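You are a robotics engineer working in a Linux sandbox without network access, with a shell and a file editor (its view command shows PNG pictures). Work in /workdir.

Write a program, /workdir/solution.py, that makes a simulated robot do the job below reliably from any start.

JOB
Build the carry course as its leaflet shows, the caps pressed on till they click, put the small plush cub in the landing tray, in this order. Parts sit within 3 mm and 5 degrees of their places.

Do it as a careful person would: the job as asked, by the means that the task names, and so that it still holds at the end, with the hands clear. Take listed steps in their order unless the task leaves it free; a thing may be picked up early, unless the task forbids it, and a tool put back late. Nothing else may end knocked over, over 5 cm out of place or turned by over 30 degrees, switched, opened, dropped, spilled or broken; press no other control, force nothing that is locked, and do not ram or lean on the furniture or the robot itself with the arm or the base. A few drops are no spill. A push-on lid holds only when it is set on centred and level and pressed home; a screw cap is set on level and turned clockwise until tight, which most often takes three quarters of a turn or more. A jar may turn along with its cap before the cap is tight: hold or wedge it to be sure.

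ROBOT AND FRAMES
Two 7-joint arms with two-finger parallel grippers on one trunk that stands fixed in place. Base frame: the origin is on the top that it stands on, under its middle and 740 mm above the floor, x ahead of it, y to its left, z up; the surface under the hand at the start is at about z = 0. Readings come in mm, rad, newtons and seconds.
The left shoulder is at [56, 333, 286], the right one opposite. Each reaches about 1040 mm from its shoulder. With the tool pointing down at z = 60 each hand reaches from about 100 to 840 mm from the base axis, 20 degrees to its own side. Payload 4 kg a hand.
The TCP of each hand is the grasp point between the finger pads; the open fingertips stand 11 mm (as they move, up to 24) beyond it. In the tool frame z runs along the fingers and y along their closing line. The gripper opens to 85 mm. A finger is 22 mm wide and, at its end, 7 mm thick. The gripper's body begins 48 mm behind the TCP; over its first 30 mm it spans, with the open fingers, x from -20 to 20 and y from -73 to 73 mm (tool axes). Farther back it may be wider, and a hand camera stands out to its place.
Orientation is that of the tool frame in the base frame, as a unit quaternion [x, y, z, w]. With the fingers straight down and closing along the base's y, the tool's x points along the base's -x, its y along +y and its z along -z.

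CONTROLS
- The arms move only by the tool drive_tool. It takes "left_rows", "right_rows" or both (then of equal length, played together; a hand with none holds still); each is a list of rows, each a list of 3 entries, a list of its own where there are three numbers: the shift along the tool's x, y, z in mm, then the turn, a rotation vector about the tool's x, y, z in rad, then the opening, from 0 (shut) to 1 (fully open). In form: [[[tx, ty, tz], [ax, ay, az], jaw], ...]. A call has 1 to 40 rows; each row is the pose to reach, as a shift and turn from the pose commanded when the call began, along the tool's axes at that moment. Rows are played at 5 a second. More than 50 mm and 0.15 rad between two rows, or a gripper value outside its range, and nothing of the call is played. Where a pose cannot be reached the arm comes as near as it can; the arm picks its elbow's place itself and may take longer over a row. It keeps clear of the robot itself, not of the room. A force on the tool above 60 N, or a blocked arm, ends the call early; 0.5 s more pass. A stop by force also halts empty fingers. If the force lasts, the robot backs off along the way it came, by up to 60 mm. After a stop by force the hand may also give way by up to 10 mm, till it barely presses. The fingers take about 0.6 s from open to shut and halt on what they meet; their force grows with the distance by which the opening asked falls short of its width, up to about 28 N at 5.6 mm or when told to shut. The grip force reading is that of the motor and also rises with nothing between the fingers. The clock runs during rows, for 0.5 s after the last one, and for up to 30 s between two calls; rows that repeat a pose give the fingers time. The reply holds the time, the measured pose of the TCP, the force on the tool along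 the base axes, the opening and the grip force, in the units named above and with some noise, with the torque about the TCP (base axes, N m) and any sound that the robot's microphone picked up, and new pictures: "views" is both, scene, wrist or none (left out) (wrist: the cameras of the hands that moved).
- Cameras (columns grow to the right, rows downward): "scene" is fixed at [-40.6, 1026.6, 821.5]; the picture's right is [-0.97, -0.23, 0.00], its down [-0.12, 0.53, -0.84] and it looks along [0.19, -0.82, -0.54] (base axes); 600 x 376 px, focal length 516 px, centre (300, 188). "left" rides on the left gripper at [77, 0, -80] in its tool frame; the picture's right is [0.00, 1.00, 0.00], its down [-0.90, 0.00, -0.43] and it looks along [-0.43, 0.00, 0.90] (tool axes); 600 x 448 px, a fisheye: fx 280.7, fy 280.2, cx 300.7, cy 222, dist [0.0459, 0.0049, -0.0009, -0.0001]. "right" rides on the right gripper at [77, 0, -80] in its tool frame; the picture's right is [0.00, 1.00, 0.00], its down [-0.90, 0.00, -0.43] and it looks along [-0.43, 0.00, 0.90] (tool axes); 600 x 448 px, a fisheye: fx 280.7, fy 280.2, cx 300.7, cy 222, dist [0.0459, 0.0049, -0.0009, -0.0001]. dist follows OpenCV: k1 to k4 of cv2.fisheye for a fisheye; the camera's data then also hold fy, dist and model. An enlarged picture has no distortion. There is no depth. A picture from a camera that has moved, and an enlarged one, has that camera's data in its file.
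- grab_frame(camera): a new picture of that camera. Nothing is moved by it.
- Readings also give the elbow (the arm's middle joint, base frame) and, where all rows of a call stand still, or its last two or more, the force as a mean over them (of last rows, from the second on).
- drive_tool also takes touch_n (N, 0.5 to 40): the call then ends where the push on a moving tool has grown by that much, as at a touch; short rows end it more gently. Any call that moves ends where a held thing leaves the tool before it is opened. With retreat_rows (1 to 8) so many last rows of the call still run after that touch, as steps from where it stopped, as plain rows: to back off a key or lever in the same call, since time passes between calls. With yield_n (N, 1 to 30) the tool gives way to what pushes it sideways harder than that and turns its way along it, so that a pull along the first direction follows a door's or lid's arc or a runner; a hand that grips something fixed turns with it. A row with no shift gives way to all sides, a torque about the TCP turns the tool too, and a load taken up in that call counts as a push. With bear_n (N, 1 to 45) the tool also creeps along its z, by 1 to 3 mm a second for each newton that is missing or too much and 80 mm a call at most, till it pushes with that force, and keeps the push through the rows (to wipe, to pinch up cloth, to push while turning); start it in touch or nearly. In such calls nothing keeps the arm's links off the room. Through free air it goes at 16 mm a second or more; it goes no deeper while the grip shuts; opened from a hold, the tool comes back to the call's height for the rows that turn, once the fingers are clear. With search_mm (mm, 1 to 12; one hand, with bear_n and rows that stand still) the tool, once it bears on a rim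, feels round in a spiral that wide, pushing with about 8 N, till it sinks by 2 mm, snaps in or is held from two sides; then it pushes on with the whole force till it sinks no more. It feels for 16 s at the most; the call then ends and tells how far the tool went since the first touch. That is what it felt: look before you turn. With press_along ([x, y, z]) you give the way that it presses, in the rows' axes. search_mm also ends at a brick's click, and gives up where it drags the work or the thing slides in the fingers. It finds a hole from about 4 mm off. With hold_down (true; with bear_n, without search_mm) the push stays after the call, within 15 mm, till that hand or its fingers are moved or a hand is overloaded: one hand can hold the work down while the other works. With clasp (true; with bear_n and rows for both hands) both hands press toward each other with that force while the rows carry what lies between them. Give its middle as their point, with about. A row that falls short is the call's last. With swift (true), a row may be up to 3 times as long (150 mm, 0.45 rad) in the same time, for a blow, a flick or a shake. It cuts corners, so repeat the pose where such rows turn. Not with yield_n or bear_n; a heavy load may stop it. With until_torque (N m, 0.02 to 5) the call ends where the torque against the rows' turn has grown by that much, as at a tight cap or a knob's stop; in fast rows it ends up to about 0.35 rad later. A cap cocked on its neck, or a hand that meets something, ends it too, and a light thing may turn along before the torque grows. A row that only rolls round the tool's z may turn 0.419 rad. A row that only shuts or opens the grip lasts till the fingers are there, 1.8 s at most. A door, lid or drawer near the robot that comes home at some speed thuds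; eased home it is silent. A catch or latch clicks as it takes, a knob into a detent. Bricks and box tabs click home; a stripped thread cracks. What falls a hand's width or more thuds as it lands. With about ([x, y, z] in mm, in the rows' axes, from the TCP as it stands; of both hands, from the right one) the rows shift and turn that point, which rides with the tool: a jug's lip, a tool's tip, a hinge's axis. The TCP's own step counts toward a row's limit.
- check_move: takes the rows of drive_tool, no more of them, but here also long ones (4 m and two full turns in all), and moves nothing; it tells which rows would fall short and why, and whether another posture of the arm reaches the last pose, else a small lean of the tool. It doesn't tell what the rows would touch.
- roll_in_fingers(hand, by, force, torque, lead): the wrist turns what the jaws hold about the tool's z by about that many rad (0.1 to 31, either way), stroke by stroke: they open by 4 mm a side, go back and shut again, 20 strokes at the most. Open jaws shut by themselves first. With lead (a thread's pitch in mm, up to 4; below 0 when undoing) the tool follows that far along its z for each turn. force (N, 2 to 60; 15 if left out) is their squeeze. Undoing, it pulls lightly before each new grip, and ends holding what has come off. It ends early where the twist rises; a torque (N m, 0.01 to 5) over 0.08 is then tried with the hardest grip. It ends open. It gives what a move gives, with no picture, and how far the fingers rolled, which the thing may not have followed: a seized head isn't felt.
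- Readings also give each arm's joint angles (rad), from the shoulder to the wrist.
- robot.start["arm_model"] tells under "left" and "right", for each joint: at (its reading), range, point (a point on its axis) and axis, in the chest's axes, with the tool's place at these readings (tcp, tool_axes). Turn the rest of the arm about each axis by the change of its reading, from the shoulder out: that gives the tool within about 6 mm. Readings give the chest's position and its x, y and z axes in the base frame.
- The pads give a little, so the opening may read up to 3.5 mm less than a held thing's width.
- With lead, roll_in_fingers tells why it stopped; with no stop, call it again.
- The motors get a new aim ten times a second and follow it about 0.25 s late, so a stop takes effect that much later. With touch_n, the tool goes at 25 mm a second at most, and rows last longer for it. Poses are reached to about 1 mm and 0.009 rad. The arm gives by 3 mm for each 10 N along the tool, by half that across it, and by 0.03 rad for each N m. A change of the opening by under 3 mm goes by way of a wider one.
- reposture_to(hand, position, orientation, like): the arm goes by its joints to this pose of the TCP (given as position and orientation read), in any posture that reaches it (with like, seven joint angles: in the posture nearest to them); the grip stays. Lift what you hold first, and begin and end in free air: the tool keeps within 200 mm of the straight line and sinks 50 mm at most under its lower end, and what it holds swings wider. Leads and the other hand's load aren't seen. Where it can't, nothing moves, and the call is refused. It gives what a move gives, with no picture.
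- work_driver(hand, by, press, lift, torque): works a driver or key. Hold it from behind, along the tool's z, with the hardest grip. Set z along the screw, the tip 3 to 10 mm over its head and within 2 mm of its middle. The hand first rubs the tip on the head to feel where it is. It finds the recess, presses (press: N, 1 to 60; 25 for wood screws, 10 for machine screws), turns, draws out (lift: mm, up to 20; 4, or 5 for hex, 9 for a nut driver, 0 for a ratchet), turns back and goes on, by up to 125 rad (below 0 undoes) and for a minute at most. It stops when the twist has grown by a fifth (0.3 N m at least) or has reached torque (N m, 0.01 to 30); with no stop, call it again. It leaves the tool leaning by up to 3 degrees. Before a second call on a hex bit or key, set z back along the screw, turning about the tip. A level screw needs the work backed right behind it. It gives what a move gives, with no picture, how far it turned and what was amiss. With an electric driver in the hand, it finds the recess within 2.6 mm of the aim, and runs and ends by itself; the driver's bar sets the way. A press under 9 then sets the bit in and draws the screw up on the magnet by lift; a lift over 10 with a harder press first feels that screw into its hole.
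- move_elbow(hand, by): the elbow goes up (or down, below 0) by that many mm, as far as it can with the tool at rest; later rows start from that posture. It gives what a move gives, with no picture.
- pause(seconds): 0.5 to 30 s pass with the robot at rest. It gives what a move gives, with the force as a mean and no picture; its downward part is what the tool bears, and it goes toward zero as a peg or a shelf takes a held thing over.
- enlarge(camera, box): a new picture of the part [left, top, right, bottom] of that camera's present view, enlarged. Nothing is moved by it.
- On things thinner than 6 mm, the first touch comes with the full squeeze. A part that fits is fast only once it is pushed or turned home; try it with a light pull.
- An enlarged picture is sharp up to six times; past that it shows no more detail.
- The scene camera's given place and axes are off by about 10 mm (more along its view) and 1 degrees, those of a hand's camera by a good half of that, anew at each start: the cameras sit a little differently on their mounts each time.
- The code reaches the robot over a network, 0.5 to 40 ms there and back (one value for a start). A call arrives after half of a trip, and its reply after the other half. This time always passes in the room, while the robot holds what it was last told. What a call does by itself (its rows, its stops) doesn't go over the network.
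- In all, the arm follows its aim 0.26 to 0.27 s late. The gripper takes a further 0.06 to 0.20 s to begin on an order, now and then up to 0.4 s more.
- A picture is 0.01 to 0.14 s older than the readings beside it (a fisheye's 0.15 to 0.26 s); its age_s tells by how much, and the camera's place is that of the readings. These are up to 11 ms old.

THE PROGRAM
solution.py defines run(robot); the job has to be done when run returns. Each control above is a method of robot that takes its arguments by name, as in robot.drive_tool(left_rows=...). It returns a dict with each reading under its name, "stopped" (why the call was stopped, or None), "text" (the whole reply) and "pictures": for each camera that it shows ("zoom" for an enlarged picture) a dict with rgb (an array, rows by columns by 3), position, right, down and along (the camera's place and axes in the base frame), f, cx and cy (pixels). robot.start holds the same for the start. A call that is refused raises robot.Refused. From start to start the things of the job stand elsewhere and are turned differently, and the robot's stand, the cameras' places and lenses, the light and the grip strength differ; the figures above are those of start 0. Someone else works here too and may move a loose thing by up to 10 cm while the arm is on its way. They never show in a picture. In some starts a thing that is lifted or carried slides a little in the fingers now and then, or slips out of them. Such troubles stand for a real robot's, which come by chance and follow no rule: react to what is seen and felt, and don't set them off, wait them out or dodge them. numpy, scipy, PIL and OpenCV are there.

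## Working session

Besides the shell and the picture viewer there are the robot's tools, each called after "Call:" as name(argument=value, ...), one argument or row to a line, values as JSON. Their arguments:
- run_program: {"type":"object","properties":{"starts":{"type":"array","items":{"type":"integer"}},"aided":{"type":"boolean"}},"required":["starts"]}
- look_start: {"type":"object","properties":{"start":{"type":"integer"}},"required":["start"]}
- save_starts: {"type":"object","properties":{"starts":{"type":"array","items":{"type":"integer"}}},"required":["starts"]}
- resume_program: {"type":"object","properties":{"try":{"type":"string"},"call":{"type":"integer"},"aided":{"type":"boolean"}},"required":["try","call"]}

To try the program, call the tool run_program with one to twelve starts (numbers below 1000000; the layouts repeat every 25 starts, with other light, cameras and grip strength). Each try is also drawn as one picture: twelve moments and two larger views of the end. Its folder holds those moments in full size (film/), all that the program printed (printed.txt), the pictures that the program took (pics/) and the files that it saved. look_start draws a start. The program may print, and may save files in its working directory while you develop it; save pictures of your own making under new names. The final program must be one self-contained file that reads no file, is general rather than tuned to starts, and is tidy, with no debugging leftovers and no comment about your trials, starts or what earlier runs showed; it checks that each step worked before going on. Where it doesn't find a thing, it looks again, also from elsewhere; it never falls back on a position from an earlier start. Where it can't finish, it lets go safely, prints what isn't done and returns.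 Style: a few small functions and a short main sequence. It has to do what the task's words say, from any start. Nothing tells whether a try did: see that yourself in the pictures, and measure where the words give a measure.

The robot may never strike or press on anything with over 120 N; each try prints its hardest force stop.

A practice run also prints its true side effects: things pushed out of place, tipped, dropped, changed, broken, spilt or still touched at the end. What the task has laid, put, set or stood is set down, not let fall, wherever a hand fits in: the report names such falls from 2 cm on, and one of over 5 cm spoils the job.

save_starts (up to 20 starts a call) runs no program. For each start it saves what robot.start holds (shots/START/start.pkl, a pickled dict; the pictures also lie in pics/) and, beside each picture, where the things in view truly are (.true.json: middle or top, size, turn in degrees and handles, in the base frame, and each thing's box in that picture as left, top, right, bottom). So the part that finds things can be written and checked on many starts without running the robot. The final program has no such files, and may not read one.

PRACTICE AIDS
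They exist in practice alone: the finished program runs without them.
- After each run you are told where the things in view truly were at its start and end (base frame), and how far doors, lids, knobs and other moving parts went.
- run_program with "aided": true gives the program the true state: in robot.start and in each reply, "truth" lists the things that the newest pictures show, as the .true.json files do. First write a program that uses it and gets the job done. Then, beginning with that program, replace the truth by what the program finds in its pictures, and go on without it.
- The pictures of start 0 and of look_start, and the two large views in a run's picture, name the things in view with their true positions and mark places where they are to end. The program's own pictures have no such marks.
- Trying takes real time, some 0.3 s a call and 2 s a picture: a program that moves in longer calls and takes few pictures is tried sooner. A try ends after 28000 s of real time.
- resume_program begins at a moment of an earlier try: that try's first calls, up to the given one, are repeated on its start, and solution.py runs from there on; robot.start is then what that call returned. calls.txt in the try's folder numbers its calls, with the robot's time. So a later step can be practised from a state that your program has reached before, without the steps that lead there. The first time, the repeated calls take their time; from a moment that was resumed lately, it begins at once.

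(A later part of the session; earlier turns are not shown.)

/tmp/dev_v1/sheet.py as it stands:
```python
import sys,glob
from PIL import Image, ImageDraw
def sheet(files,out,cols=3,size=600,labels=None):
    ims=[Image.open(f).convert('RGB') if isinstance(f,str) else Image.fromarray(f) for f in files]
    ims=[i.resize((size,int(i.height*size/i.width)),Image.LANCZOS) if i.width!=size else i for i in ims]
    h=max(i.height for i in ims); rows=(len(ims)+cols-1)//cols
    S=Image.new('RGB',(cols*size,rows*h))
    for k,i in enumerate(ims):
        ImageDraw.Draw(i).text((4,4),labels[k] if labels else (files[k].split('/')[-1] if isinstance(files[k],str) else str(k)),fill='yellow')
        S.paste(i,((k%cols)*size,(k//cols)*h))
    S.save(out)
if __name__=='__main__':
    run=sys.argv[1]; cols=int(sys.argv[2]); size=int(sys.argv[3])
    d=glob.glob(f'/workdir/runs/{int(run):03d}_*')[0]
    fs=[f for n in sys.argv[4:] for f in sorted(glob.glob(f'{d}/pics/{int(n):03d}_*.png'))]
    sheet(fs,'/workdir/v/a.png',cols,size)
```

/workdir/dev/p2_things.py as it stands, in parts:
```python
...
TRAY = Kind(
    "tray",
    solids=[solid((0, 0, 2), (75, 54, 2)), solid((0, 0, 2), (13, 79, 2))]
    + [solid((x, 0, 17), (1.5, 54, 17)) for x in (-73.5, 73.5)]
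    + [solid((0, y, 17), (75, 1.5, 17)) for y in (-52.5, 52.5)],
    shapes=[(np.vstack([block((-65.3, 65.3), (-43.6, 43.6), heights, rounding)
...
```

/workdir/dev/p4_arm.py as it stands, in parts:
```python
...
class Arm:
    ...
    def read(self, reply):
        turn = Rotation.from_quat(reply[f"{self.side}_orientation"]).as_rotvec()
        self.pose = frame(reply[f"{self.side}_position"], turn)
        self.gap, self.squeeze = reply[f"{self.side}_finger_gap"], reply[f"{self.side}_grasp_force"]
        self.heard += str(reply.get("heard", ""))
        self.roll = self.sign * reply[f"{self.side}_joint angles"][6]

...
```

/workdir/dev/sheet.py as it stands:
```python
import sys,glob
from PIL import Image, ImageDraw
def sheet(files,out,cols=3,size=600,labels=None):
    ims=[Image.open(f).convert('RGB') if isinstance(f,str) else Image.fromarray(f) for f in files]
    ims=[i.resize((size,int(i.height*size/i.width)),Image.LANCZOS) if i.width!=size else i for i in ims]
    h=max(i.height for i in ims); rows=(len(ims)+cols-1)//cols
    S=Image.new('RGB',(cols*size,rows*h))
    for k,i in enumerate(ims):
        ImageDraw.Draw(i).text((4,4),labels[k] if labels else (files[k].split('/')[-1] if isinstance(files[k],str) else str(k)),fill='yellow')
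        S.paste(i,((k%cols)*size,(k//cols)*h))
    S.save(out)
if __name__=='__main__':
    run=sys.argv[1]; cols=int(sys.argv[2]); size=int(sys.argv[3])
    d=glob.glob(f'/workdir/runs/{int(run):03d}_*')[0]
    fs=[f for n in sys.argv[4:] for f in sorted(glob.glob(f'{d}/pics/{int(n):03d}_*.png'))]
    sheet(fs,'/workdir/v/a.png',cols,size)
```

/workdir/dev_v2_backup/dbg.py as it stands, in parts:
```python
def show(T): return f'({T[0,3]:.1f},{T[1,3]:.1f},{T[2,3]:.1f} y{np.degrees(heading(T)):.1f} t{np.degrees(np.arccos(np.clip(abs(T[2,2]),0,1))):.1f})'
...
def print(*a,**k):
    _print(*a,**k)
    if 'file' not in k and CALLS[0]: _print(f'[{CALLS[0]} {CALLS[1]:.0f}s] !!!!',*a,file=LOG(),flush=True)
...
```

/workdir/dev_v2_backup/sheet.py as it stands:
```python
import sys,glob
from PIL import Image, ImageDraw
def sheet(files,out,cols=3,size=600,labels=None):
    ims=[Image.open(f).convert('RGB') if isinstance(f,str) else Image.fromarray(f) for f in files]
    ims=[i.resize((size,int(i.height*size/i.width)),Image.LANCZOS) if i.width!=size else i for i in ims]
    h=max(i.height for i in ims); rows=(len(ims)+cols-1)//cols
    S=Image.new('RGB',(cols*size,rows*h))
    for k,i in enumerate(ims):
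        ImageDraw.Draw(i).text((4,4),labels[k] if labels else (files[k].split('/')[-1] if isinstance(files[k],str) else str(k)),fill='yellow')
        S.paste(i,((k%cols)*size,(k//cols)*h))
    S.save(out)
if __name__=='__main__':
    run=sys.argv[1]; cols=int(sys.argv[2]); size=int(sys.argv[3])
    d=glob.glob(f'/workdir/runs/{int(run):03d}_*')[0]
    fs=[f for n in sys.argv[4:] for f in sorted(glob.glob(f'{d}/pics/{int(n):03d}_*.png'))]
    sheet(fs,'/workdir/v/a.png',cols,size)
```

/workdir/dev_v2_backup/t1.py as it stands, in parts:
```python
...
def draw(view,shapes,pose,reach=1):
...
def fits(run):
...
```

View /workdir/v/books.png

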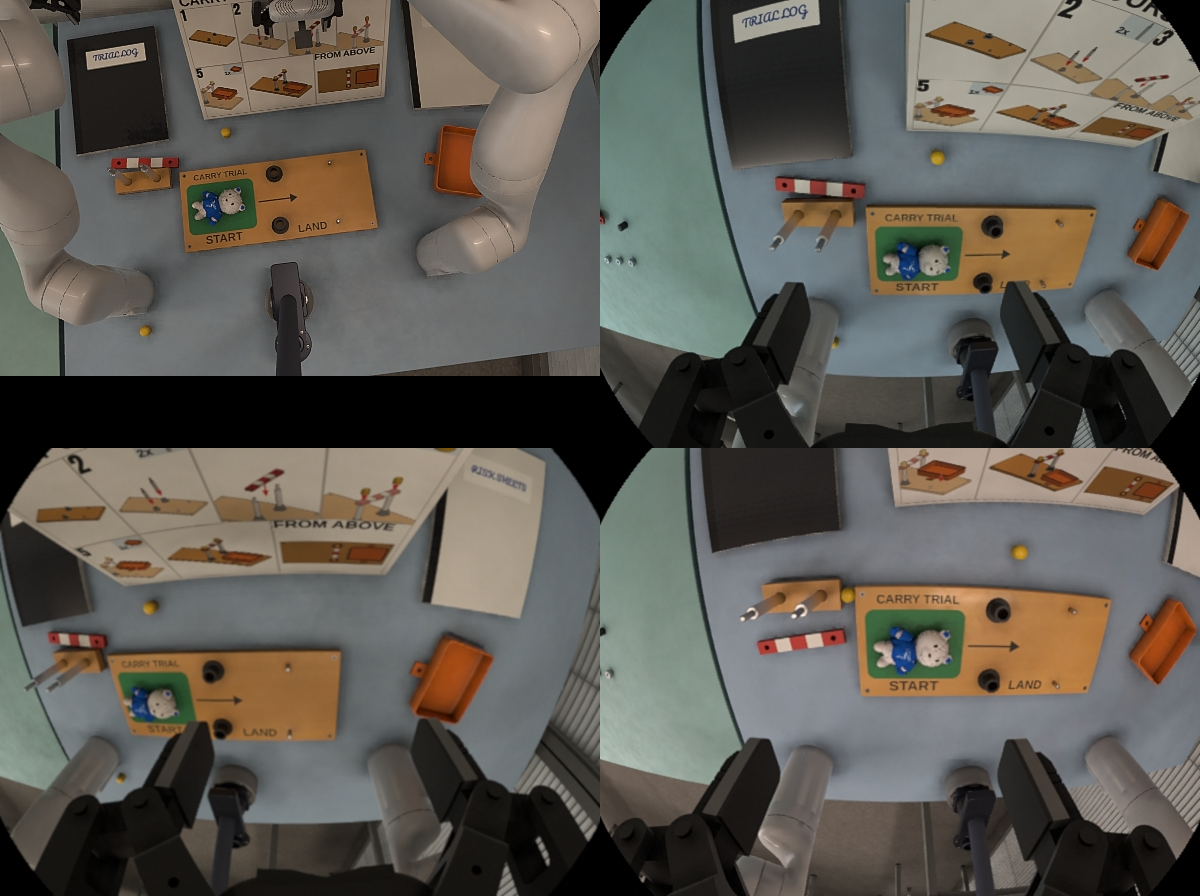

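```bash
cd /workdir; cut -c1-200 runs/022_start103/log.txt | grep -v "   no\|drive " | grep -E "sight|located|!!!!|first|calibr|chosen|measure (tray|cub|cap)" | head -150; grep -E "sight" runs/022_start109/log.txt | head -20; grep -B12 -A5 '!!!! the right' runs/022_start32/log.txt | cut -c1-220
```

```text
[10 23s] sight leaflet (456.0,-39.0,0.0 y10.0 t0.0)
[18 37s] sight board (228.2,-6.5,0.0 y0.1 t0.0)
[40 67s] calibrated right (220.8,-0.2,0.0 y-0.1 t0.0) 0.88 [0.71, 5.88, -5.57, -13.56, -4.7, -2.0, -2.45] [1.21, 1.33, 1.46]
[48 82s] sight leaflet (459.0,-42.0,0.0 y10.0 t0.0)
[50 84s] sight board (228.2,-6.6,0.0 y0.1 t0.0)
[68 105s] calibrated left (220.2,0.3,0.0 y0.0 t0.0) 0.82 [-1.4, 2.74, 17.32, -8.33, -4.14, 0.85, -0.96] [1.4, 1.51, 1.6]
[74 112s] sight post holder (301.5,291.1,0.0 y90.2 t0.0)
[76 114s] sight crossbar (192.0,367.1,0.0 y42.2 t0.0)
[76 114s] sight cap (338.7,373.2,0.0 y-0.0 t0.0)
[76 114s] sight cap (45.1,111.4,0.0 y-0.0 t0.0)
[76 114s] sight cub (222.0,129.0,16.0 y96.0 t0.0)
[78 117s]   first post (301.6,259.1,4.0 y90.2 t0.0) (294.4,262.3,4.2 y90.2 t3.7) 0.89
[82 122s] located post (299.2,258.9,4.2 y90.2 t0.7) 0.84 (300.3,258.5,4.0 y90.2 t0.0) 0.81
[83 122s] chosen left 1.25 (300.3,258.5,100.0 y90.2 t0.0) (278.2,0.3,112.0 y120.0 t0.0) 38
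[113 163s] sight crossbar (191.7,367.4,0.0 y42.1 t0.0)
[113 163s] sight cap (338.4,373.3,0.0 y-0.0 t0.0)
[113 163s] sight cap (44.8,111.6,0.0 y-0.0 t0.0)
[113 163s] sight cub (222.0,129.0,16.0 y96.0 t0.0)
[115 168s]   first post (301.4,323.1,4.0 y90.2 t0.0) (298.2,324.6,1.9 y90.2 t0.7) 0.75
[119 171s] located post (298.1,324.7,4.1 y90.2 t1.6) 0.8 (300.1,322.6,4.0 y90.2 t0.0) 0.77
[120 171s] chosen left 1.69 (300.1,322.6,100.0 y150.2 t0.0) (162.2,0.2,112.0 y120.0 t0.0) 38
[149 212s] sight crossbar (192.1,367.3,0.0 y42.2 t0.0)
[149 212s] sight cap (338.6,373.2,0.0 y-0.0 t0.0)
[149 212s] sight cap (45.1,111.4,0.0 y-0.0 t0.0)
[149 212s] sight cub (222.0,129.0,16.0 y96.0 t0.0)
[151 216s]   first crossbar (192.1,367.3,0.0 y42.2 t0.0) (190.9,366.4,0.0 y42.4 t1.2) 0.83
[155 220s] located crossbar (191.2,366.1,0.5 y42.2 t1.0) 0.82 (190.9,366.4,0.0 y42.2 t0.0) 0.82
[156 220s] chosen left 10.47 (197.0,372.0,30.9 y-137.8 t36.0) (228.4,0.3,151.9 y-180.0 t36.0) 38
[186 258s] sight cap (338.9,373.0,0.0 y-0.0 t0.0)
[186 258s] sight cap (45.4,111.5,0.0 y-0.0 t0.0)
[186 258s] sight cub (222.0,129.0,16.0 y96.0 t0.0)
[188 261s]   first cap (339.0,372.0,0.0 y-0.0 t0.0) (336.8,374.8,-5.1 y-0.1 t3.6) 0.97
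[192 265s] located cap (338.0,372.3,-0.4 y-0.0 t1.7) 0.98 (337.9,372.4,0.0 y-0.0 t0.0) 0.93
[193 265s] chosen left 7.72 (337.9,372.4,28.0 y-120.0 t0.0) (278.2,0.3,161.0 y-180.0 t0.0) 37
[199 274s] measure cap (337.9,372.4,0.0 y-0.0 t0.0) -> (337.2,372.7,0.0 y-0.0 t0.0) 0.91
[204 280s] measure cap (337.2,372.7,0.0 y-0.0 t0.0) -> (337.1,372.4,0.0 y-0.0 t0.0) 0.88
[211 290s] measure cap (278.6,-0.1,170.8 y-60.0 t0.2) -> (278.9,0.4,171.5 y-60.0 t0.8) 0.68
[217 298s] measure cap (278.2,0.3,133.0 y-60.0 t0.0) -> (277.9,0.7,133.2 y-60.0 t0.2) 0.79
[223 304s] sight cap (44.6,111.3,0.0 y-0.0 t0.0)
[223 304s] sight cub (222.0,126.0,16.0 y96.0 t0.0)
[225 307s]   first cap (42.0,111.0,0.0 y-0.0 t0.0) (43.9,110.4,0.6 y0.0 t1.0) 0.99
[229 311s] located cap (45.2,110.5,1.7 y0.0 t0.3) 0.99 (43.6,110.2,0.0 y-0.0 t0.0) 0.97
[234 322s] chosen right 7.51 (43.6,110.2,28.0 y-150.0 t0.0) (162.8,-0.1,161.0 y179.9 t0.0) 37
[240 329s] measure cap (43.6,110.2,0.0 y-0.0 t0.0) -> (45.4,110.0,0.0 y-0.0 t0.0) 0.99
[245 335s] measure cap (45.4,110.0,0.0 y-0.0 t0.0) -> (45.4,110.0,0.0 y-0.0 t0.0) 0.0
[245 335s] !!!! the cap is no longer where it was; trying again
[256 355s] sight cap (-3.8,82.3,0.0 y-0.0 t0.0)
[256 355s] sight cub (603.0,354.0,0.0 y-90.0 t0.0)
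[258 357s]   first cap (-9.0,81.0,0.0 y-0.0 t0.0) (-5.0,80.9,-0.2 y-0.0 t0.6) 1.0
[262 362s] located cap (-4.4,80.9,0.6 y0.0 t0.2) 0.99 (-4.9,80.8,0.0 y-0.0 t0.0) 1.0
[267 373s] chosen right 10.81 (-6.4,86.3,30.4 y-75.0 t24.0) (168.3,1.4,163.4 y-165.1 t24.0) 37
[274 383s] measure cap (-4.9,80.8,0.0 y-0.0 t0.0) -> (-3.6,80.7,0.0 y-0.0 t0.0) 1.0
[278 389s] measure cap (-3.6,80.7,0.0 y-0.0 t0.0) -> (-3.6,80.8,0.0 y-0.0 t0.0) 0.96
[285 399s] measure cap (161.9,-1.0,172.0 y-89.8 t0.1) -> (162.7,-1.2,171.6 y-89.8 t0.8) 0.85
[291 407s] measure cap (162.8,-0.1,133.0 y-90.1 t0.0) -> (163.0,-0.7,133.6 y-90.1 t0.1) 0.75
[297 412s] sight tray (258.2,-346.3,0.0 y21.6 t0.0)
[297 412s] sight cub (411.0,-441.0,0.0 y84.0 t0.0)
[299 414s]   first tray (258.2,-346.3,0.0 y21.6 t0.0) (258.8,-346.1,2.9 y22.0 t0.6) 0.96
[303 418s] located tray (259.0,-346.2,2.8 y21.9 t0.6) 0.95 (258.1,-346.9,0.0 y21.7 t0.0) 0.62
[304 418s] chosen right 7.39 (193.7,-381.0,37.7 y111.9 t35.4) (228.8,-198.7,50.9 y179.9 t36.0) 26
[310 426s] measure tray (259.0,-346.2,2.8 y21.9 t0.6) -> (259.5,-350.6,2.8 y21.9 t0.6) 0.36
[316 433s] measure tray (259.5,-350.6,2.8 y21.9 t0.6) -> (263.4,-349.8,2.8 y17.9 t0.6) 0.24
[316 433s] !!!! the tray is no longer where it was; trying again
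[325 444s] sight tray (258.1,-346.0,0.0 y21.7 t0.0)
[325 444s] sight cub (408.0,-441.0,0.0 y-96.0 t0.0)
[327 446s]   first tray (258.1,-346.0,0.0 y21.7 t0.0) (258.5,-345.9,2.8 y22.0 t0.6) 0.97
[331 450s] located tray (258.8,-346.0,2.5 y21.9 t0.6) 0.91 (258.0,-346.7,0.0 y21.7 t0.0) 0.65
[332 450s] chosen right 7.48 (193.5,-380.8,37.2 y111.9 t35.4) (228.8,-198.7,50.9 y179.9 t36.0) 26
[338 457s] measure tray (258.8,-346.0,2.5 y21.9 t0.6) -> (259.5,-350.6,2.5 y21.7 t0.6) 0.35
[342 462s] measure tray (259.5,-350.6,2.5 y21.7 t0.6) -> (263.8,-349.8,2.5 y18.0 t0.6) 0.28
[342 462s] !!!! the tray is no longer where it was; trying again
[351 474s] sight tray (258.1,-346.3,0.0 y21.7 t0.0)
[351 474s] sight cub (411.0,-441.0,0.0 y84.0 t0.0)
[353 476s]   first tray (258.1,-346.3,0.0 y21.7 t0.0) (258.6,-346.2,2.6 y22.0 t0.6) 0.97
[357 481s] located tray (259.0,-346.0,2.8 y21.9 t0.7) 0.9 (258.1,-346.8,0.0 y21.7 t0.0) 0.58
[358 481s] chosen right 7.46 (193.6,-380.8,37.4 y112.0 t35.4) (228.8,-198.7,50.9 y179.9 t36.0) 26
[364 489s] measure tray (259.0,-346.0,2.8 y21.9 t0.7) -> (260.7,-350.0,2.8 y20.6 t0.7) 0.31
[368 494s] measure tray (260.7,-350.0,2.8 y20.6 t0.7) -> (263.6,-350.6,2.8 y18.7 t0.7) 0.2
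[368 494s] !!!! the tray is no longer where it was; trying again
[377 506s] sight tray (258.0,-346.3,0.0 y21.6 t0.0)
[377 506s] sight cub (411.0,-441.0,0.0 y84.0 t0.0)
[379 508s]   first tray (258.0,-346.3,0.0 y21.6 t0.0) (258.6,-346.2,2.7 y21.9 t0.6) 0.98
[383 512s] located tray (259.1,-345.9,2.8 y22.0 t0.9) 0.89 (258.1,-346.7,0.0 y21.7 t0.0) 0.58
[388 523s] chosen left 5.46 (325.7,-315.4,38.2 y112.0 t12.7) (223.2,-198.2,50.8 y0.0 t12.0) 26
[394 532s] measure tray (259.1,-345.9,2.8 y22.0 t0.9) -> (259.1,-345.0,2.8 y22.1 t0.9) 0.67
[398 537s] measure tray (259.1,-345.0,2.8 y22.1 t0.9) -> (259.1,-345.1,2.8 y22.3 t0.9) 0.93
[405 546s] measure tray (220.6,-124.8,59.8 y-89.9 t0.1) -> (219.8,-125.1,57.5 y-90.2 t1.6) 1.01
[412 557s] measure tray (220.3,-124.7,16.0 y-90.0 t0.0) -> (219.9,-125.4,16.3 y-90.1 t0.7) 0.82
[418 569s] sight cub (603.0,357.0,0.0 y-96.0 t0.0)
[418 569s] sight cub (603.0,357.0,0.0 y-96.0 t0.0)
[419 569s] chosen left 11.73 (604.3,368.9,40.0 y84.0 t0.0) (220.3,-112.7,60.0 y90.0 t0.0) 85
[425 579s] !!!! the cub is no longer where it was; trying again
[434 594s] sight cub (222.0,126.0,16.0 y96.0 t0.0)
[434 594s] sight cub (222.0,126.0,16.0 y96.0 t0.0)
[435 594s] chosen left 14.07 (223.3,114.1,56.0 y-84.0 t0.0) (220.3,-112.7,60.0 y90.0 t0.0) 85
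[459 633s] !!!! The course is built and the cub lies in the tray.
[10 24s] sight leaflet (432.0,-72.0,0.0 y2.0 t0.0)
[12 26s] sight board (223.6,-4.4,0.0 y0.6 t0.0)
[38 62s] sight leaflet (426.0,-72.0,0.0 y-0.0 t0.0)
[40 64s] sight board (217.3,-2.1,0.0 y0.3 t0.0)
[64 93s] sight post holder (302.2,291.7,0.0 y90.0 t0.0)
[66 94s] sight crossbar (344.8,287.6,0.0 y83.6 t0.0)
[66 94s] sight cap (392.1,99.1,0.0 y-0.0 t0.0)
[66 94s] sight cub (636.0,-108.0,0.0 y96.0 t0.0)
[102 144s] sight crossbar (344.3,287.8,0.0 y83.5 t0.0)
[102 144s] sight cap (391.8,99.1,0.0 y-0.0 t0.0)
[102 144s] sight cub (636.0,-108.0,0.0 y96.0 t0.0)
[138 191s] sight crossbar (345.0,287.6,0.0 y83.6 t0.0)
[138 191s] sight cap (392.2,99.0,0.0 y-0.0 t0.0)
[138 191s] sight cub (636.0,-108.0,0.0 y96.0 t0.0)
[160 222s] sight crossbar (372.7,286.9,0.0 y88.3 t0.0)
[160 222s] sight cap (392.2,99.3,0.0 y-0.0 t0.0)
[160 222s] sight cub (636.0,-108.0,0.0 y96.0 t0.0)
[184 258s] sight crossbar (372.7,287.3,0.0 y88.2 t0.0)
[184 258s] sight cap (392.0,99.3,0.0 y-0.0 t0.0)
[184 258s] sight cub (636.0,-111.0,0.0 y96.0 t0.0)
[258 345s] sight cub (507.0,-438.0,0.0 y-96.0 t0.0)
[260 347s]   first tray (319.1,-365.5,0.0 y70.0 t0.0) (319.1,-364.3,2.8 y69.8 t1.5) 0.8
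[264 351s] located tray (318.9,-364.6,2.8 y70.3 t0.6) 0.94 (318.6,-365.6,0.0 y70.3 t0.0) 0.6
[264 351s] offers [('right', 19, 4.8), ('left', 20, 5.5)]
[265 351s] chosen right 4.82 (296.8,-435.2,36.8 y160.3 t12.2) (324.1,-198.6,50.8 y180.0 t12.0) 26
[269 357s]    drive right {'touch_n': 8} [307.8, -439.8, 94.2] F [0.7, 0.0, -0.2] gap 26.0  
[271 358s] measure tray (318.9,-364.6,2.8 y70.3 t0.6) -> (319.4,-363.3,2.8 y69.5 t0.6) 0.51
[272 359s]    drive right {'touch_n': 6} [305.6, -437.1, 80.7] F [-0.2, -1.1, 0.5] gap 26.0  
[273 362s]    drive right {'touch_n': 4} [297.2, -434.2, 37.0] F [-0.1, 0.4, -0.8] gap 26.0  
[275 363s] measure tray (319.4,-363.3,2.8 y69.5 t0.6) -> (319.5,-363.2,2.8 y69.4 t0.6) 0.69
[276 365s] gripped (297.1,-434.2,37.1 y159.8 t12.2) 2.6 24.7 0.43
[279 369s]    drive right {} [351.7, -338.6, 108.4] F [0.7, -4.3, 0.2] gap 3.5 row 8 (right hand): the arm was blocked; the commanded pose is now th 
[279 369s] !!!! the right arm did not get through; trying again
[282 372s] measure tray (344.1,-270.7,101.1 y93.2 t9.0) -> (354.0,-272.7,84.8 y94.9 t16.7) 0.18
[285 378s]    drive right {'touch_n': 8} [285.3, -364.0, 70.3] F [-0.1, 0.6, -0.3] gap 3.1  
[286 379s]    drive right {'touch_n': 4} [285.1, -363.2, 56.5] F [-0.9, 0.1, 0.2] gap 2.9 row 6 (right hand): the force on the tool changed by as much as was a 
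[288 383s]    drive right {'touch_n': 15} [285.2, -373.6, 105.3] F [-0.5, -0.6, -0.2] gap 16.8  
[295 391s] sight tray (360.0,-357.6,0.0 y0.7 t0.0)
```

```bash
cd /workdir; grep -h "located tray\|measure tray" runs/022*/log.txt runs/018*/log.txt | cut -c1-140 | head -120; sed -n '277,281p' runs/022_start32/calls.txt | cut -c1-600
```

```text
[303 418s] located tray (259.0,-346.2,2.8 y21.9 t0.6) 0.95 (258.1,-346.9,0.0 y21.7 t0.0) 0.62
[310 426s] measure tray (259.0,-346.2,2.8 y21.9 t0.6) -> (259.5,-350.6,2.8 y21.9 t0.6) 0.36
[316 433s] measure tray (259.5,-350.6,2.8 y21.9 t0.6) -> (263.4,-349.8,2.8 y17.9 t0.6) 0.24
[331 450s] located tray (258.8,-346.0,2.5 y21.9 t0.6) 0.91 (258.0,-346.7,0.0 y21.7 t0.0) 0.65
[338 457s] measure tray (258.8,-346.0,2.5 y21.9 t0.6) -> (259.5,-350.6,2.5 y21.7 t0.6) 0.35
[342 462s] measure tray (259.5,-350.6,2.5 y21.7 t0.6) -> (263.8,-349.8,2.5 y18.0 t0.6) 0.28
[357 481s] located tray (259.0,-346.0,2.8 y21.9 t0.7) 0.9 (258.1,-346.8,0.0 y21.7 t0.0) 0.58
[364 489s] measure tray (259.0,-346.0,2.8 y21.9 t0.7) -> (260.7,-350.0,2.8 y20.6 t0.7) 0.31
[368 494s] measure tray (260.7,-350.0,2.8 y20.6 t0.7) -> (263.6,-350.6,2.8 y18.7 t0.7) 0.2
[383 512s] located tray (259.1,-345.9,2.8 y22.0 t0.9) 0.89 (258.1,-346.7,0.0 y21.7 t0.0) 0.58
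[394 532s] measure tray (259.1,-345.9,2.8 y22.0 t0.9) -> (259.1,-345.0,2.8 y22.1 t0.9) 0.67
[398 537s] measure tray (259.1,-345.0,2.8 y22.1 t0.9) -> (259.1,-345.1,2.8 y22.3 t0.9) 0.93
[405 546s] measure tray (220.6,-124.8,59.8 y-89.9 t0.1) -> (219.8,-125.1,57.5 y-90.2 t1.6) 1.01
[412 557s] measure tray (220.3,-124.7,16.0 y-90.0 t0.0) -> (219.9,-125.4,16.3 y-90.1 t0.7) 0.82
[261 363s] located tray (263.7,-352.2,2.5 y15.3 t0.7) 0.87 (262.9,-353.0,0.0 y15.0 t0.0) 0.55
[268 371s] measure tray (263.7,-352.2,2.5 y15.3 t0.7) -> (262.2,-351.1,2.5 y15.0 t0.7) 0.7
[272 376s] measure tray (262.2,-351.1,2.5 y15.0 t0.7) -> (261.7,-351.3,2.5 y14.8 t0.7) 0.98
[279 385s] measure tray (320.6,-123.8,60.4 y-89.3 t0.2) -> (321.3,-123.5,54.6 y-88.7 t2.6) 0.87
[286 395s] measure tray (320.8,-124.4,16.0 y-89.8 t0.0) -> (321.0,-124.3,15.5 y-90.0 t0.5) 0.6
[275 375s] located tray (230.1,-363.8,2.7 y150.9 t1.7) 0.89 (229.5,-363.0,0.0 y151.0 t0.0) 0.75
[284 387s] measure tray (229.5,-363.0,0.0 y151.0 t0.0) -> (229.3,-362.7,0.0 y151.1 t0.0) 0.65
[288 392s] measure tray (229.3,-362.7,0.0 y151.1 t0.0) -> (229.0,-362.5,0.0 y151.2 t0.0) 0.89
[295 400s] measure tray (320.3,-126.3,59.3 y89.9 t0.0) -> (320.8,-126.8,58.5 y90.2 t1.1) 0.78
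[301 409s] measure tray (320.2,-126.2,16.0 y89.9 t0.0) -> (320.5,-126.2,16.3 y90.1 t0.8) 0.67
[276 373s] located tray (292.9,-369.8,0.2 y138.5 t1.9) 0.83 (292.9,-369.6,0.0 y138.5 t0.0) 0.72
[283 380s] measure tray (292.9,-369.6,0.0 y138.5 t0.0) -> (291.1,-367.2,0.0 y138.6 t0.0) 0.66
[287 386s] measure tray (291.1,-367.2,0.0 y138.6 t0.0) -> (290.9,-367.2,0.0 y138.6 t0.0) 0.9
[294 393s] measure tray (321.2,-125.3,59.4 y90.4 t0.1) -> (321.4,-125.1,58.2 y91.0 t1.2) 0.86
[300 402s] measure tray (321.3,-125.0,16.0 y90.2 t0.0) -> (320.8,-124.5,14.4 y89.8 t0.6) 0.64
[268 354s] located tray (361.3,-380.1,0.9 y20.1 t1.5) 0.76 (361.1,-380.4,0.0 y19.8 t0.0) 0.71
[275 363s] measure tray (361.1,-380.4,0.0 y19.8 t0.0) -> (358.3,-379.8,0.0 y19.9 t0.0) 0.73
[279 368s] measure tray (358.3,-379.8,0.0 y19.9 t0.0) -> (357.8,-380.2,0.0 y19.7 t0.0) 1.06
[286 377s] measure tray (320.6,-125.2,59.2 y-89.5 t0.2) -> (322.0,-125.2,59.2 y-88.9 t1.3) 0.84
[292 386s] measure tray (321.7,-125.2,16.0 y-89.7 t0.0) -> (321.5,-125.0,15.6 y-89.7 t0.7) 0.58
[267 370s] located tray (355.7,-363.9,3.3 y67.5 t1.2) 0.94 (355.5,-365.1,0.0 y67.5 t0.0) 0.54
[274 378s] measure tray (355.7,-363.9,3.3 y67.5 t1.2) -> (355.5,-362.8,3.3 y66.6 t1.2) 0.56
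[279 384s] measure tray (355.5,-362.8,3.3 y66.6 t1.2) -> (355.4,-363.0,3.3 y66.5 t1.2) 0.71
[286 392s] measure tray (318.1,-125.4,58.6 y90.0 t0.2) -> (320.0,-125.0,56.6 y90.3 t1.2) 0.85
[292 401s] measure tray (318.7,-124.7,16.0 y90.0 t0.0) -> (318.7,-124.3,15.1 y89.7 t0.8) 0.63
[264 351s] located tray (318.9,-364.6,2.8 y70.3 t0.6) 0.94 (318.6,-365.6,0.0 y70.3 t0.0) 0.6
[271 358s] measure tray (318.9,-364.6,2.8 y70.3 t0.6) -> (319.4,-363.3,2.8 y69.5 t0.6) 0.51
[275 363s] measure tray (319.4,-363.3,2.8 y69.5 t0.6) -> (319.5,-363.2,2.8 y69.4 t0.6) 0.69
[282 372s] measure tray (344.1,-270.7,101.1 y93.2 t9.0) -> (354.0,-272.7,84.8 y94.9 t16.7) 0.18
[301 397s] located tray (360.3,-358.0,1.2 y0.8 t0.9) 0.74 (360.1,-358.3,0.0 y0.7 t0.0) 0.59
[308 404s] measure tray (360.1,-358.3,0.0 y0.7 t0.0) -> (359.3,-356.2,0.0 y0.8 t0.0) 0.82
[313 411s] measure tray (359.3,-356.2,0.0 y0.8 t0.0) -> (358.4,-356.2,0.0 y0.9 t0.0) 1.01
[320 420s] measure tray (320.6,-125.7,59.9 y-90.1 t0.1) -> (322.4,-125.3,59.6 y-89.8 t1.2) 0.83
[326 428s] measure tray (321.2,-125.1,16.0 y-90.0 t0.0) -> (321.2,-125.2,15.5 y-90.2 t0.6) 0.58
[275 376s] located tray (225.2,-381.8,2.2 y88.9 t1.1) 0.67 (224.5,-382.8,0.0 y89.1 t0.0) 0.53
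[282 384s] measure tray (224.5,-382.8,0.0 y89.1 t0.0) -> (225.1,-379.9,0.0 y89.4 t0.0) 0.63
[286 390s] measure tray (225.1,-379.9,0.0 y89.4 t0.0) -> (224.9,-379.5,0.0 y89.3 t0.0) 0.77
[293 398s] measure tray (318.8,-122.9,61.1 y89.7 t0.2) -> (318.7,-122.9,60.8 y90.8 t1.6) 0.78
[298 404s] measure tray (319.2,-123.9,40.6 y90.3 t0.6) -> (318.9,-123.9,40.8 y90.3 t0.8) 0.77
[306 414s] measure tray (319.8,-124.5,16.0 y90.0 t0.0) -> (319.7,-123.8,15.5 y89.9 t0.6) 0.52
[265 343s] located tray (259.2,-346.8,2.4 y22.0 t0.7) 0.95 (258.4,-347.5,0.0 y21.8 t0.0) 0.67
[272 351s] measure tray (259.2,-346.8,2.4 y22.0 t0.7) -> (259.8,-348.1,2.4 y20.7 t0.7) 0.33
[276 356s] measure tray (259.8,-348.1,2.4 y20.7 t0.7) -> (258.1,-347.9,2.4 y21.5 t0.7) 0.36
[283 364s] measure tray (220.2,-126.9,60.2 y89.6 t0.3) -> (220.3,-127.3,58.1 y89.3 t0.8) 0.54
[292 376s] measure tray (220.9,-125.8,16.0 y89.9 t0.0) -> (221.3,-125.4,14.8 y90.2 t1.0) 0.58
[268 356s] located tray (282.7,-354.8,1.6 y10.5 t1.5) 0.81 (282.1,-355.2,0.0 y10.2 t0.0) 0.69
[275 364s] measure tray (282.1,-355.2,0.0 y10.2 t0.0) -> (282.4,-353.6,0.0 y10.3 t0.0) 0.81
[280 370s] measure tray (282.4,-353.6,0.0 y10.3 t0.0) -> (281.8,-353.5,0.0 y10.3 t0.0) 1.06
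[287 379s] measure tray (319.6,-125.9,59.0 y-89.8 t0.2) -> (321.1,-126.0,59.0 y-89.5 t1.3) 0.88
[295 390s] measure tray (320.7,-125.3,16.0 y-90.1 t0.0) -> (321.1,-125.7,16.0 y-90.1 t0.9) 0.6
[312 406s] located tray (354.3,-362.4,3.2 y62.0 t1.3) 0.9 (353.8,-363.4,0.0 y62.0 t0.0) 0.41
[319 412s] measure tray (354.3,-362.4,3.2 y62.0 t1.3) -> (350.2,-368.1,3.2 y54.7 t1.3) 0.02
[334 429s] located tray (275.0,-341.9,2.6 y63.1 t1.1) 0.8 (273.7,-342.5,0.0 y63.3 t0.0) 0.6
[341 436s] measure tray (273.7,-342.5,0.0 y63.3 t0.0) -> (274.8,-339.9,0.0 y63.6 t0.0) 0.57
[346 442s] measure tray (274.8,-339.9,0.0 y63.6 t0.0) -> (274.8,-339.4,0.0 y63.6 t0.0) 0.74
[353 451s] measure tray (322.1,-127.3,61.0 y90.1 t0.4) -> (321.9,-127.5,60.3 y90.8 t1.3) 0.78
[362 462s] measure tray (320.6,-126.4,16.0 y90.0 t0.0) -> (320.3,-125.8,16.2 y89.9 t0.7) 0.64
[258 334s] located tray (358.9,-403.5,2.5 y82.5 t0.7) 0.96 (358.5,-404.5,0.0 y82.5 t0.0) 0.7
[265 342s] measure tray (358.9,-403.5,2.5 y82.5 t0.7) -> (358.4,-402.2,2.5 y82.1 t0.7) 0.52
[269 348s] measure tray (358.4,-402.2,2.5 y82.1 t0.7) -> (358.7,-402.2,2.5 y82.1 t0.7) 0.83
[276 355s] measure tray (320.0,-124.8,58.2 y90.2 t0.2) -> (320.2,-124.4,53.9 y90.0 t0.6) 0.88
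[282 364s] measure tray (320.4,-124.2,16.0 y90.0 t0.0) -> (320.1,-123.7,15.5 y90.1 t0.9) 0.57
[274 356s] located tray (349.5,-378.5,0.2 y161.9 t1.1) 0.84 (349.5,-378.4,0.0 y161.9 t0.0) 0.8
[281 363s] measure tray (349.5,-378.4,0.0 y161.9 t0.0) -> (349.6,-376.8,0.0 y161.9 t0.0) 0.74
[285 368s] measure tray (349.6,-376.8,0.0 y161.9 t0.0) -> (349.0,-376.8,0.0 y162.0 t0.0) 1.01
[292 376s] measure tray (318.7,-123.1,59.0 y90.1 t0.1) -> (318.5,-123.0,56.2 y90.5 t1.2) 0.93
[302 389s] measure tray (319.1,-125.0,16.0 y89.9 t0.0) -> (319.2,-125.3,15.6 y89.9 t0.7) 0.62
[268 337s] located tray (263.4,-352.9,1.5 y15.1 t1.4) 0.81 (262.8,-353.3,0.0 y14.7 t0.0) 0.65
[275 344s] measure tray (262.8,-353.3,0.0 y14.7 t0.0) -> (264.1,-346.2,0.0 y15.4 t0.0) 0.03
[306 392s] located tray (244.1,-448.6,1.1 y17.0 t1.6) 0.9 (243.8,-448.8,0.0 y17.2 t0.0) 0.81
[315 404s] measure tray (243.8,-448.8,0.0 y17.2 t0.0) -> (243.9,-447.5,0.0 y17.4 t0.0) 0.85
[319 409s] measure tray (243.9,-447.5,0.0 y17.4 t0.0) -> (243.3,-447.6,0.0 y17.4 t0.0) 1.07
[326 418s] measure tray (322.8,-126.6,58.0 y-90.1 t0.2) -> (324.8,-126.6,57.7 y-90.0 t0.9) 0.86
[333 427s] measure tray (321.4,-125.3,16.0 y-90.1 t0.0) -> (321.7,-125.3,16.1 y-90.2 t1.4) 0.62
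[259 346s] located tray (262.0,-374.4,2.7 y17.7 t1.0) 0.86 (261.1,-374.9,0.0 y17.4 t0.0) 0.6
[266 353s] measure tray (262.0,-374.4,2.7 y17.7 t1.0) -> (261.9,-372.5,2.7 y17.5 t1.0) 0.68
[271 360s] measure tray (261.9,-372.5,2.7 y17.5 t1.0) -> (261.5,-372.7,2.7 y17.3 t1.0) 0.92
[278 369s] measure tray (318.9,-124.5,60.5 y-89.8 t0.3) -> (317.7,-124.2,57.2 y-89.0 t1.7) 0.86
[285 379s] measure tray (318.8,-125.3,16.0 y-90.0 t0.0) -> (318.3,-125.9,16.6 y-89.9 t1.9) 0.47
[281 375s] located tray (239.4,-393.8,0.4 y81.6 t0.9) 0.92 (239.4,-393.8,0.0 y81.5 t0.0) 0.81
[290 387s] measure tray (239.4,-393.8,0.0 y81.5 t0.0) -> (239.5,-392.7,0.0 y81.8 t0.0) 0.57
[294 392s] measure tray (239.5,-392.7,0.0 y81.8 t0.0) -> (239.6,-392.3,0.0 y81.8 t0.0) 0.77
[301 401s] measure tray (320.9,-125.6,59.4 y89.9 t0.1) -> (320.5,-125.5,58.0 y90.0 t0.2) 0.69
[307 410s] measure tray (320.7,-124.2,16.0 y90.1 t0.0) -> (321.1,-123.3,15.9 y90.2 t0.4) 0.54
277 366.8 s drive_tool
278 366.8 s check_move
279 368.8 s drive_tool
280 370.7 s drive_tool
281 371.9 s drive_tool
```

```bash
cd /workdir; cat > dev/t11.py <<'E'
exec(open('dev/t1.py').read())
F=[e for e in fits('022_start103') if e['kind']=='tray']
ims=[]
for e in F[:6]:
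    vs=e['views'](); print(e['call'],show(e['out'][0]),e['out'][1])
    ims.append(draw(vs[-1],TRAY.shapes,e['out'][0]))
sheet(ims,'v/tray.png') if False else None
S=Image.new('RGB',(1500,1000))
for i,im in enumerate(ims): S.paste(Image.fromarray(im).resize((500,500)),(500*(i%3),500*(i//3)))
S.save('v/tray.png')
E
python3 dev/t11.py
```

```text
299 (258.8,-346.1,2.9 y22.0 t0.6) 0.9609467455621301
303 (259.0,-346.2,2.8 y21.9 t0.6) 0.9456810056510205
303 (258.1,-346.9,0.0 y21.7 t0.0) 0.61584592319225
310 (259.5,-350.6,2.8 y21.9 t0.6) 0.3617216117216117
316 (263.4,-349.8,2.8 y17.9 t0.6) 0.23741690408357072
327 (258.5,-345.9,2.8 y22.0 t0.6) 0.9734093067426401
```

View /workdir/v/tray.png

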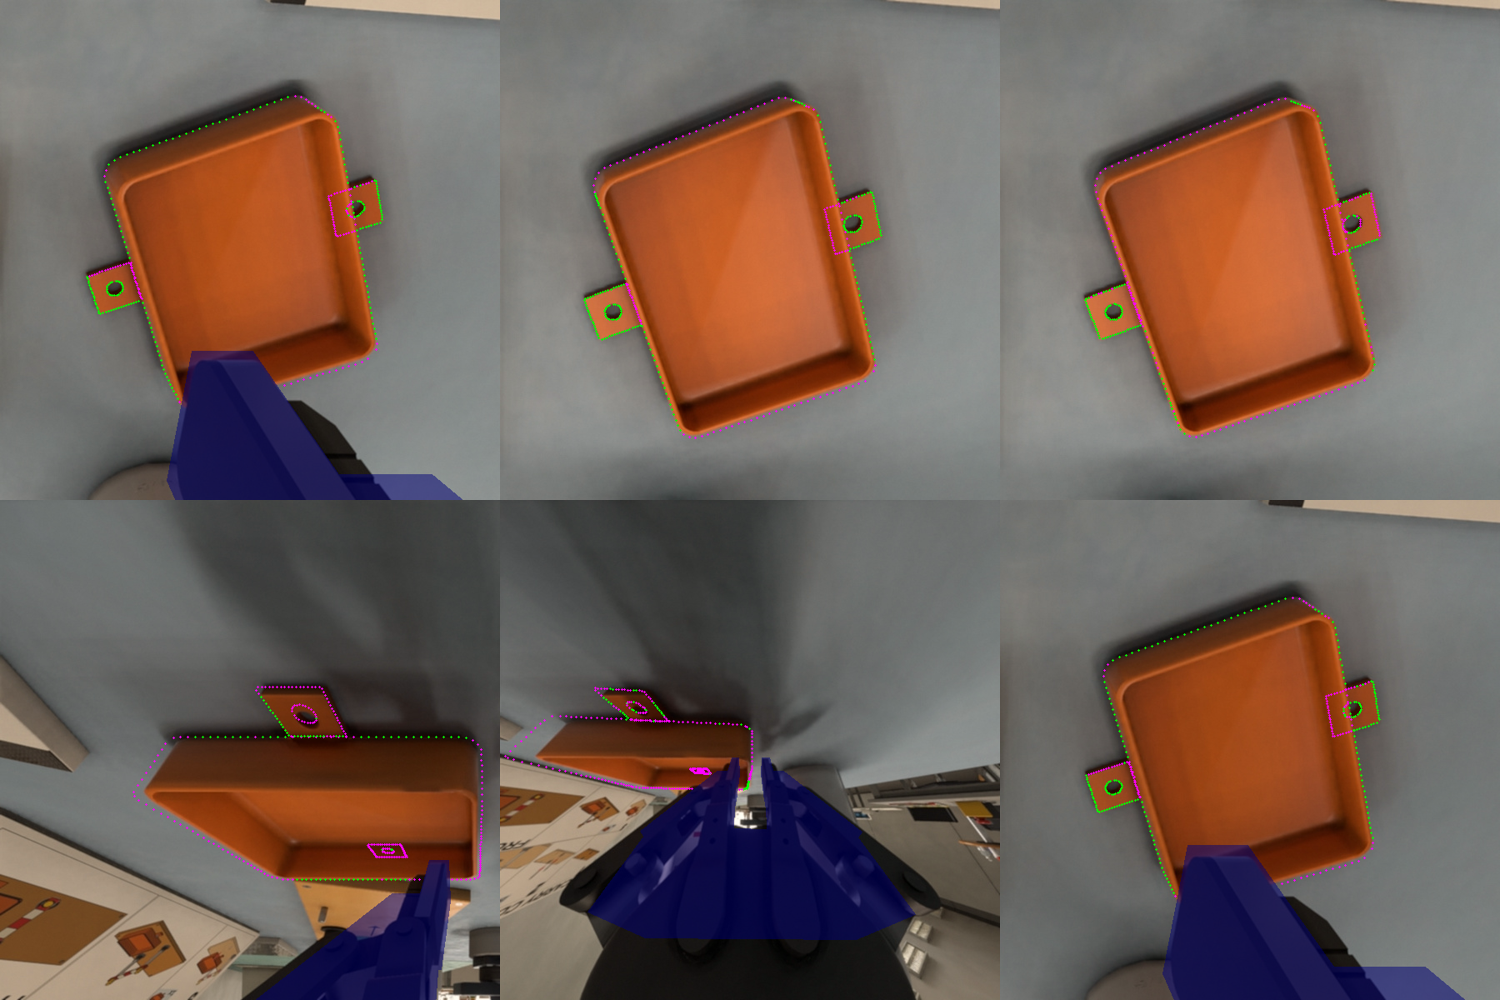

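```bash
cd /workdir; ls runs/022_start32/film; cat runs/022_start32/printed.txt | head; ls runs/022_start32/pics | tail -50 | tr '\n' ' '; python3 - <<'E'
exec(open('/workdir/dev/t1.py').read())
F=[e for e in fits('022_start32') if e['kind']=='tray' and 270<e['call']<290]
ims=[]
for e in F[:6]:
    vs=e['views'](); print(e['call'],show(e['out'][0]),e['out'][1])
    ims.append(draw(vs[-1],TRAY.shapes,e['out'][0]))
S=Image.new('RGB',(1500,500))
for i,im in enumerate(ims): S.paste(Image.fromarray(im).resize((500,500)),(500*(i%3),500*(i//3)))
S.save('v/tray.png')
E
```

```text
00_0s.png
01_34s.png
02_61s.png
03_82s.png
04_111s.png
05_140s.png
06_176s.png
07_224s.png
08_278s.png
09_327s.png
10_404s.png
11_490s.png
the right arm did not get through; trying again
The course is built and the cub lies in the tray.
243_zoom.json 243_zoom.png 250_left.json 250_left.png 252_zoom.json 252_zoom.png 255_zoom.json 255_zoom.png 263_zoom.json 263_zoom.png 269_zoom.json 269_zoom.png 276_zoom.json 276_zoom.png 284_zoom.json 284_zoom.png 293_right.json 293_right.png 295_zoom.json 295_zoom.png 298_zoom.json 298_zoom.png 306_zoom.json 306_zoom.png 311_zoom.json 311_zoom.png 318_zoom.json 318_zoom.png 332_right.json 332_right.png 334_zoom.json 334_zoom.png 337_zoom.json 337_zoom.png 346_zoom.json 346_zoom.png 351_zoom.json 351_zoom.png 358_zoom.json 358_zoom.png 365_zoom.json 365_zoom.png 373_left.json 373_left.png 381_left.json 381_left.png 385_left.json 385_left.png 400_left.json 400_left.png 271 (319.4,-363.3,2.8 y69.5 t0.6) 0.5112570356472795
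275 (319.5,-363.2,2.8 y69.4 t0.6) 0.6923076923076923
282 (354.0,-272.7,84.8 y94.9 t16.7) 0.18099547511312217
```

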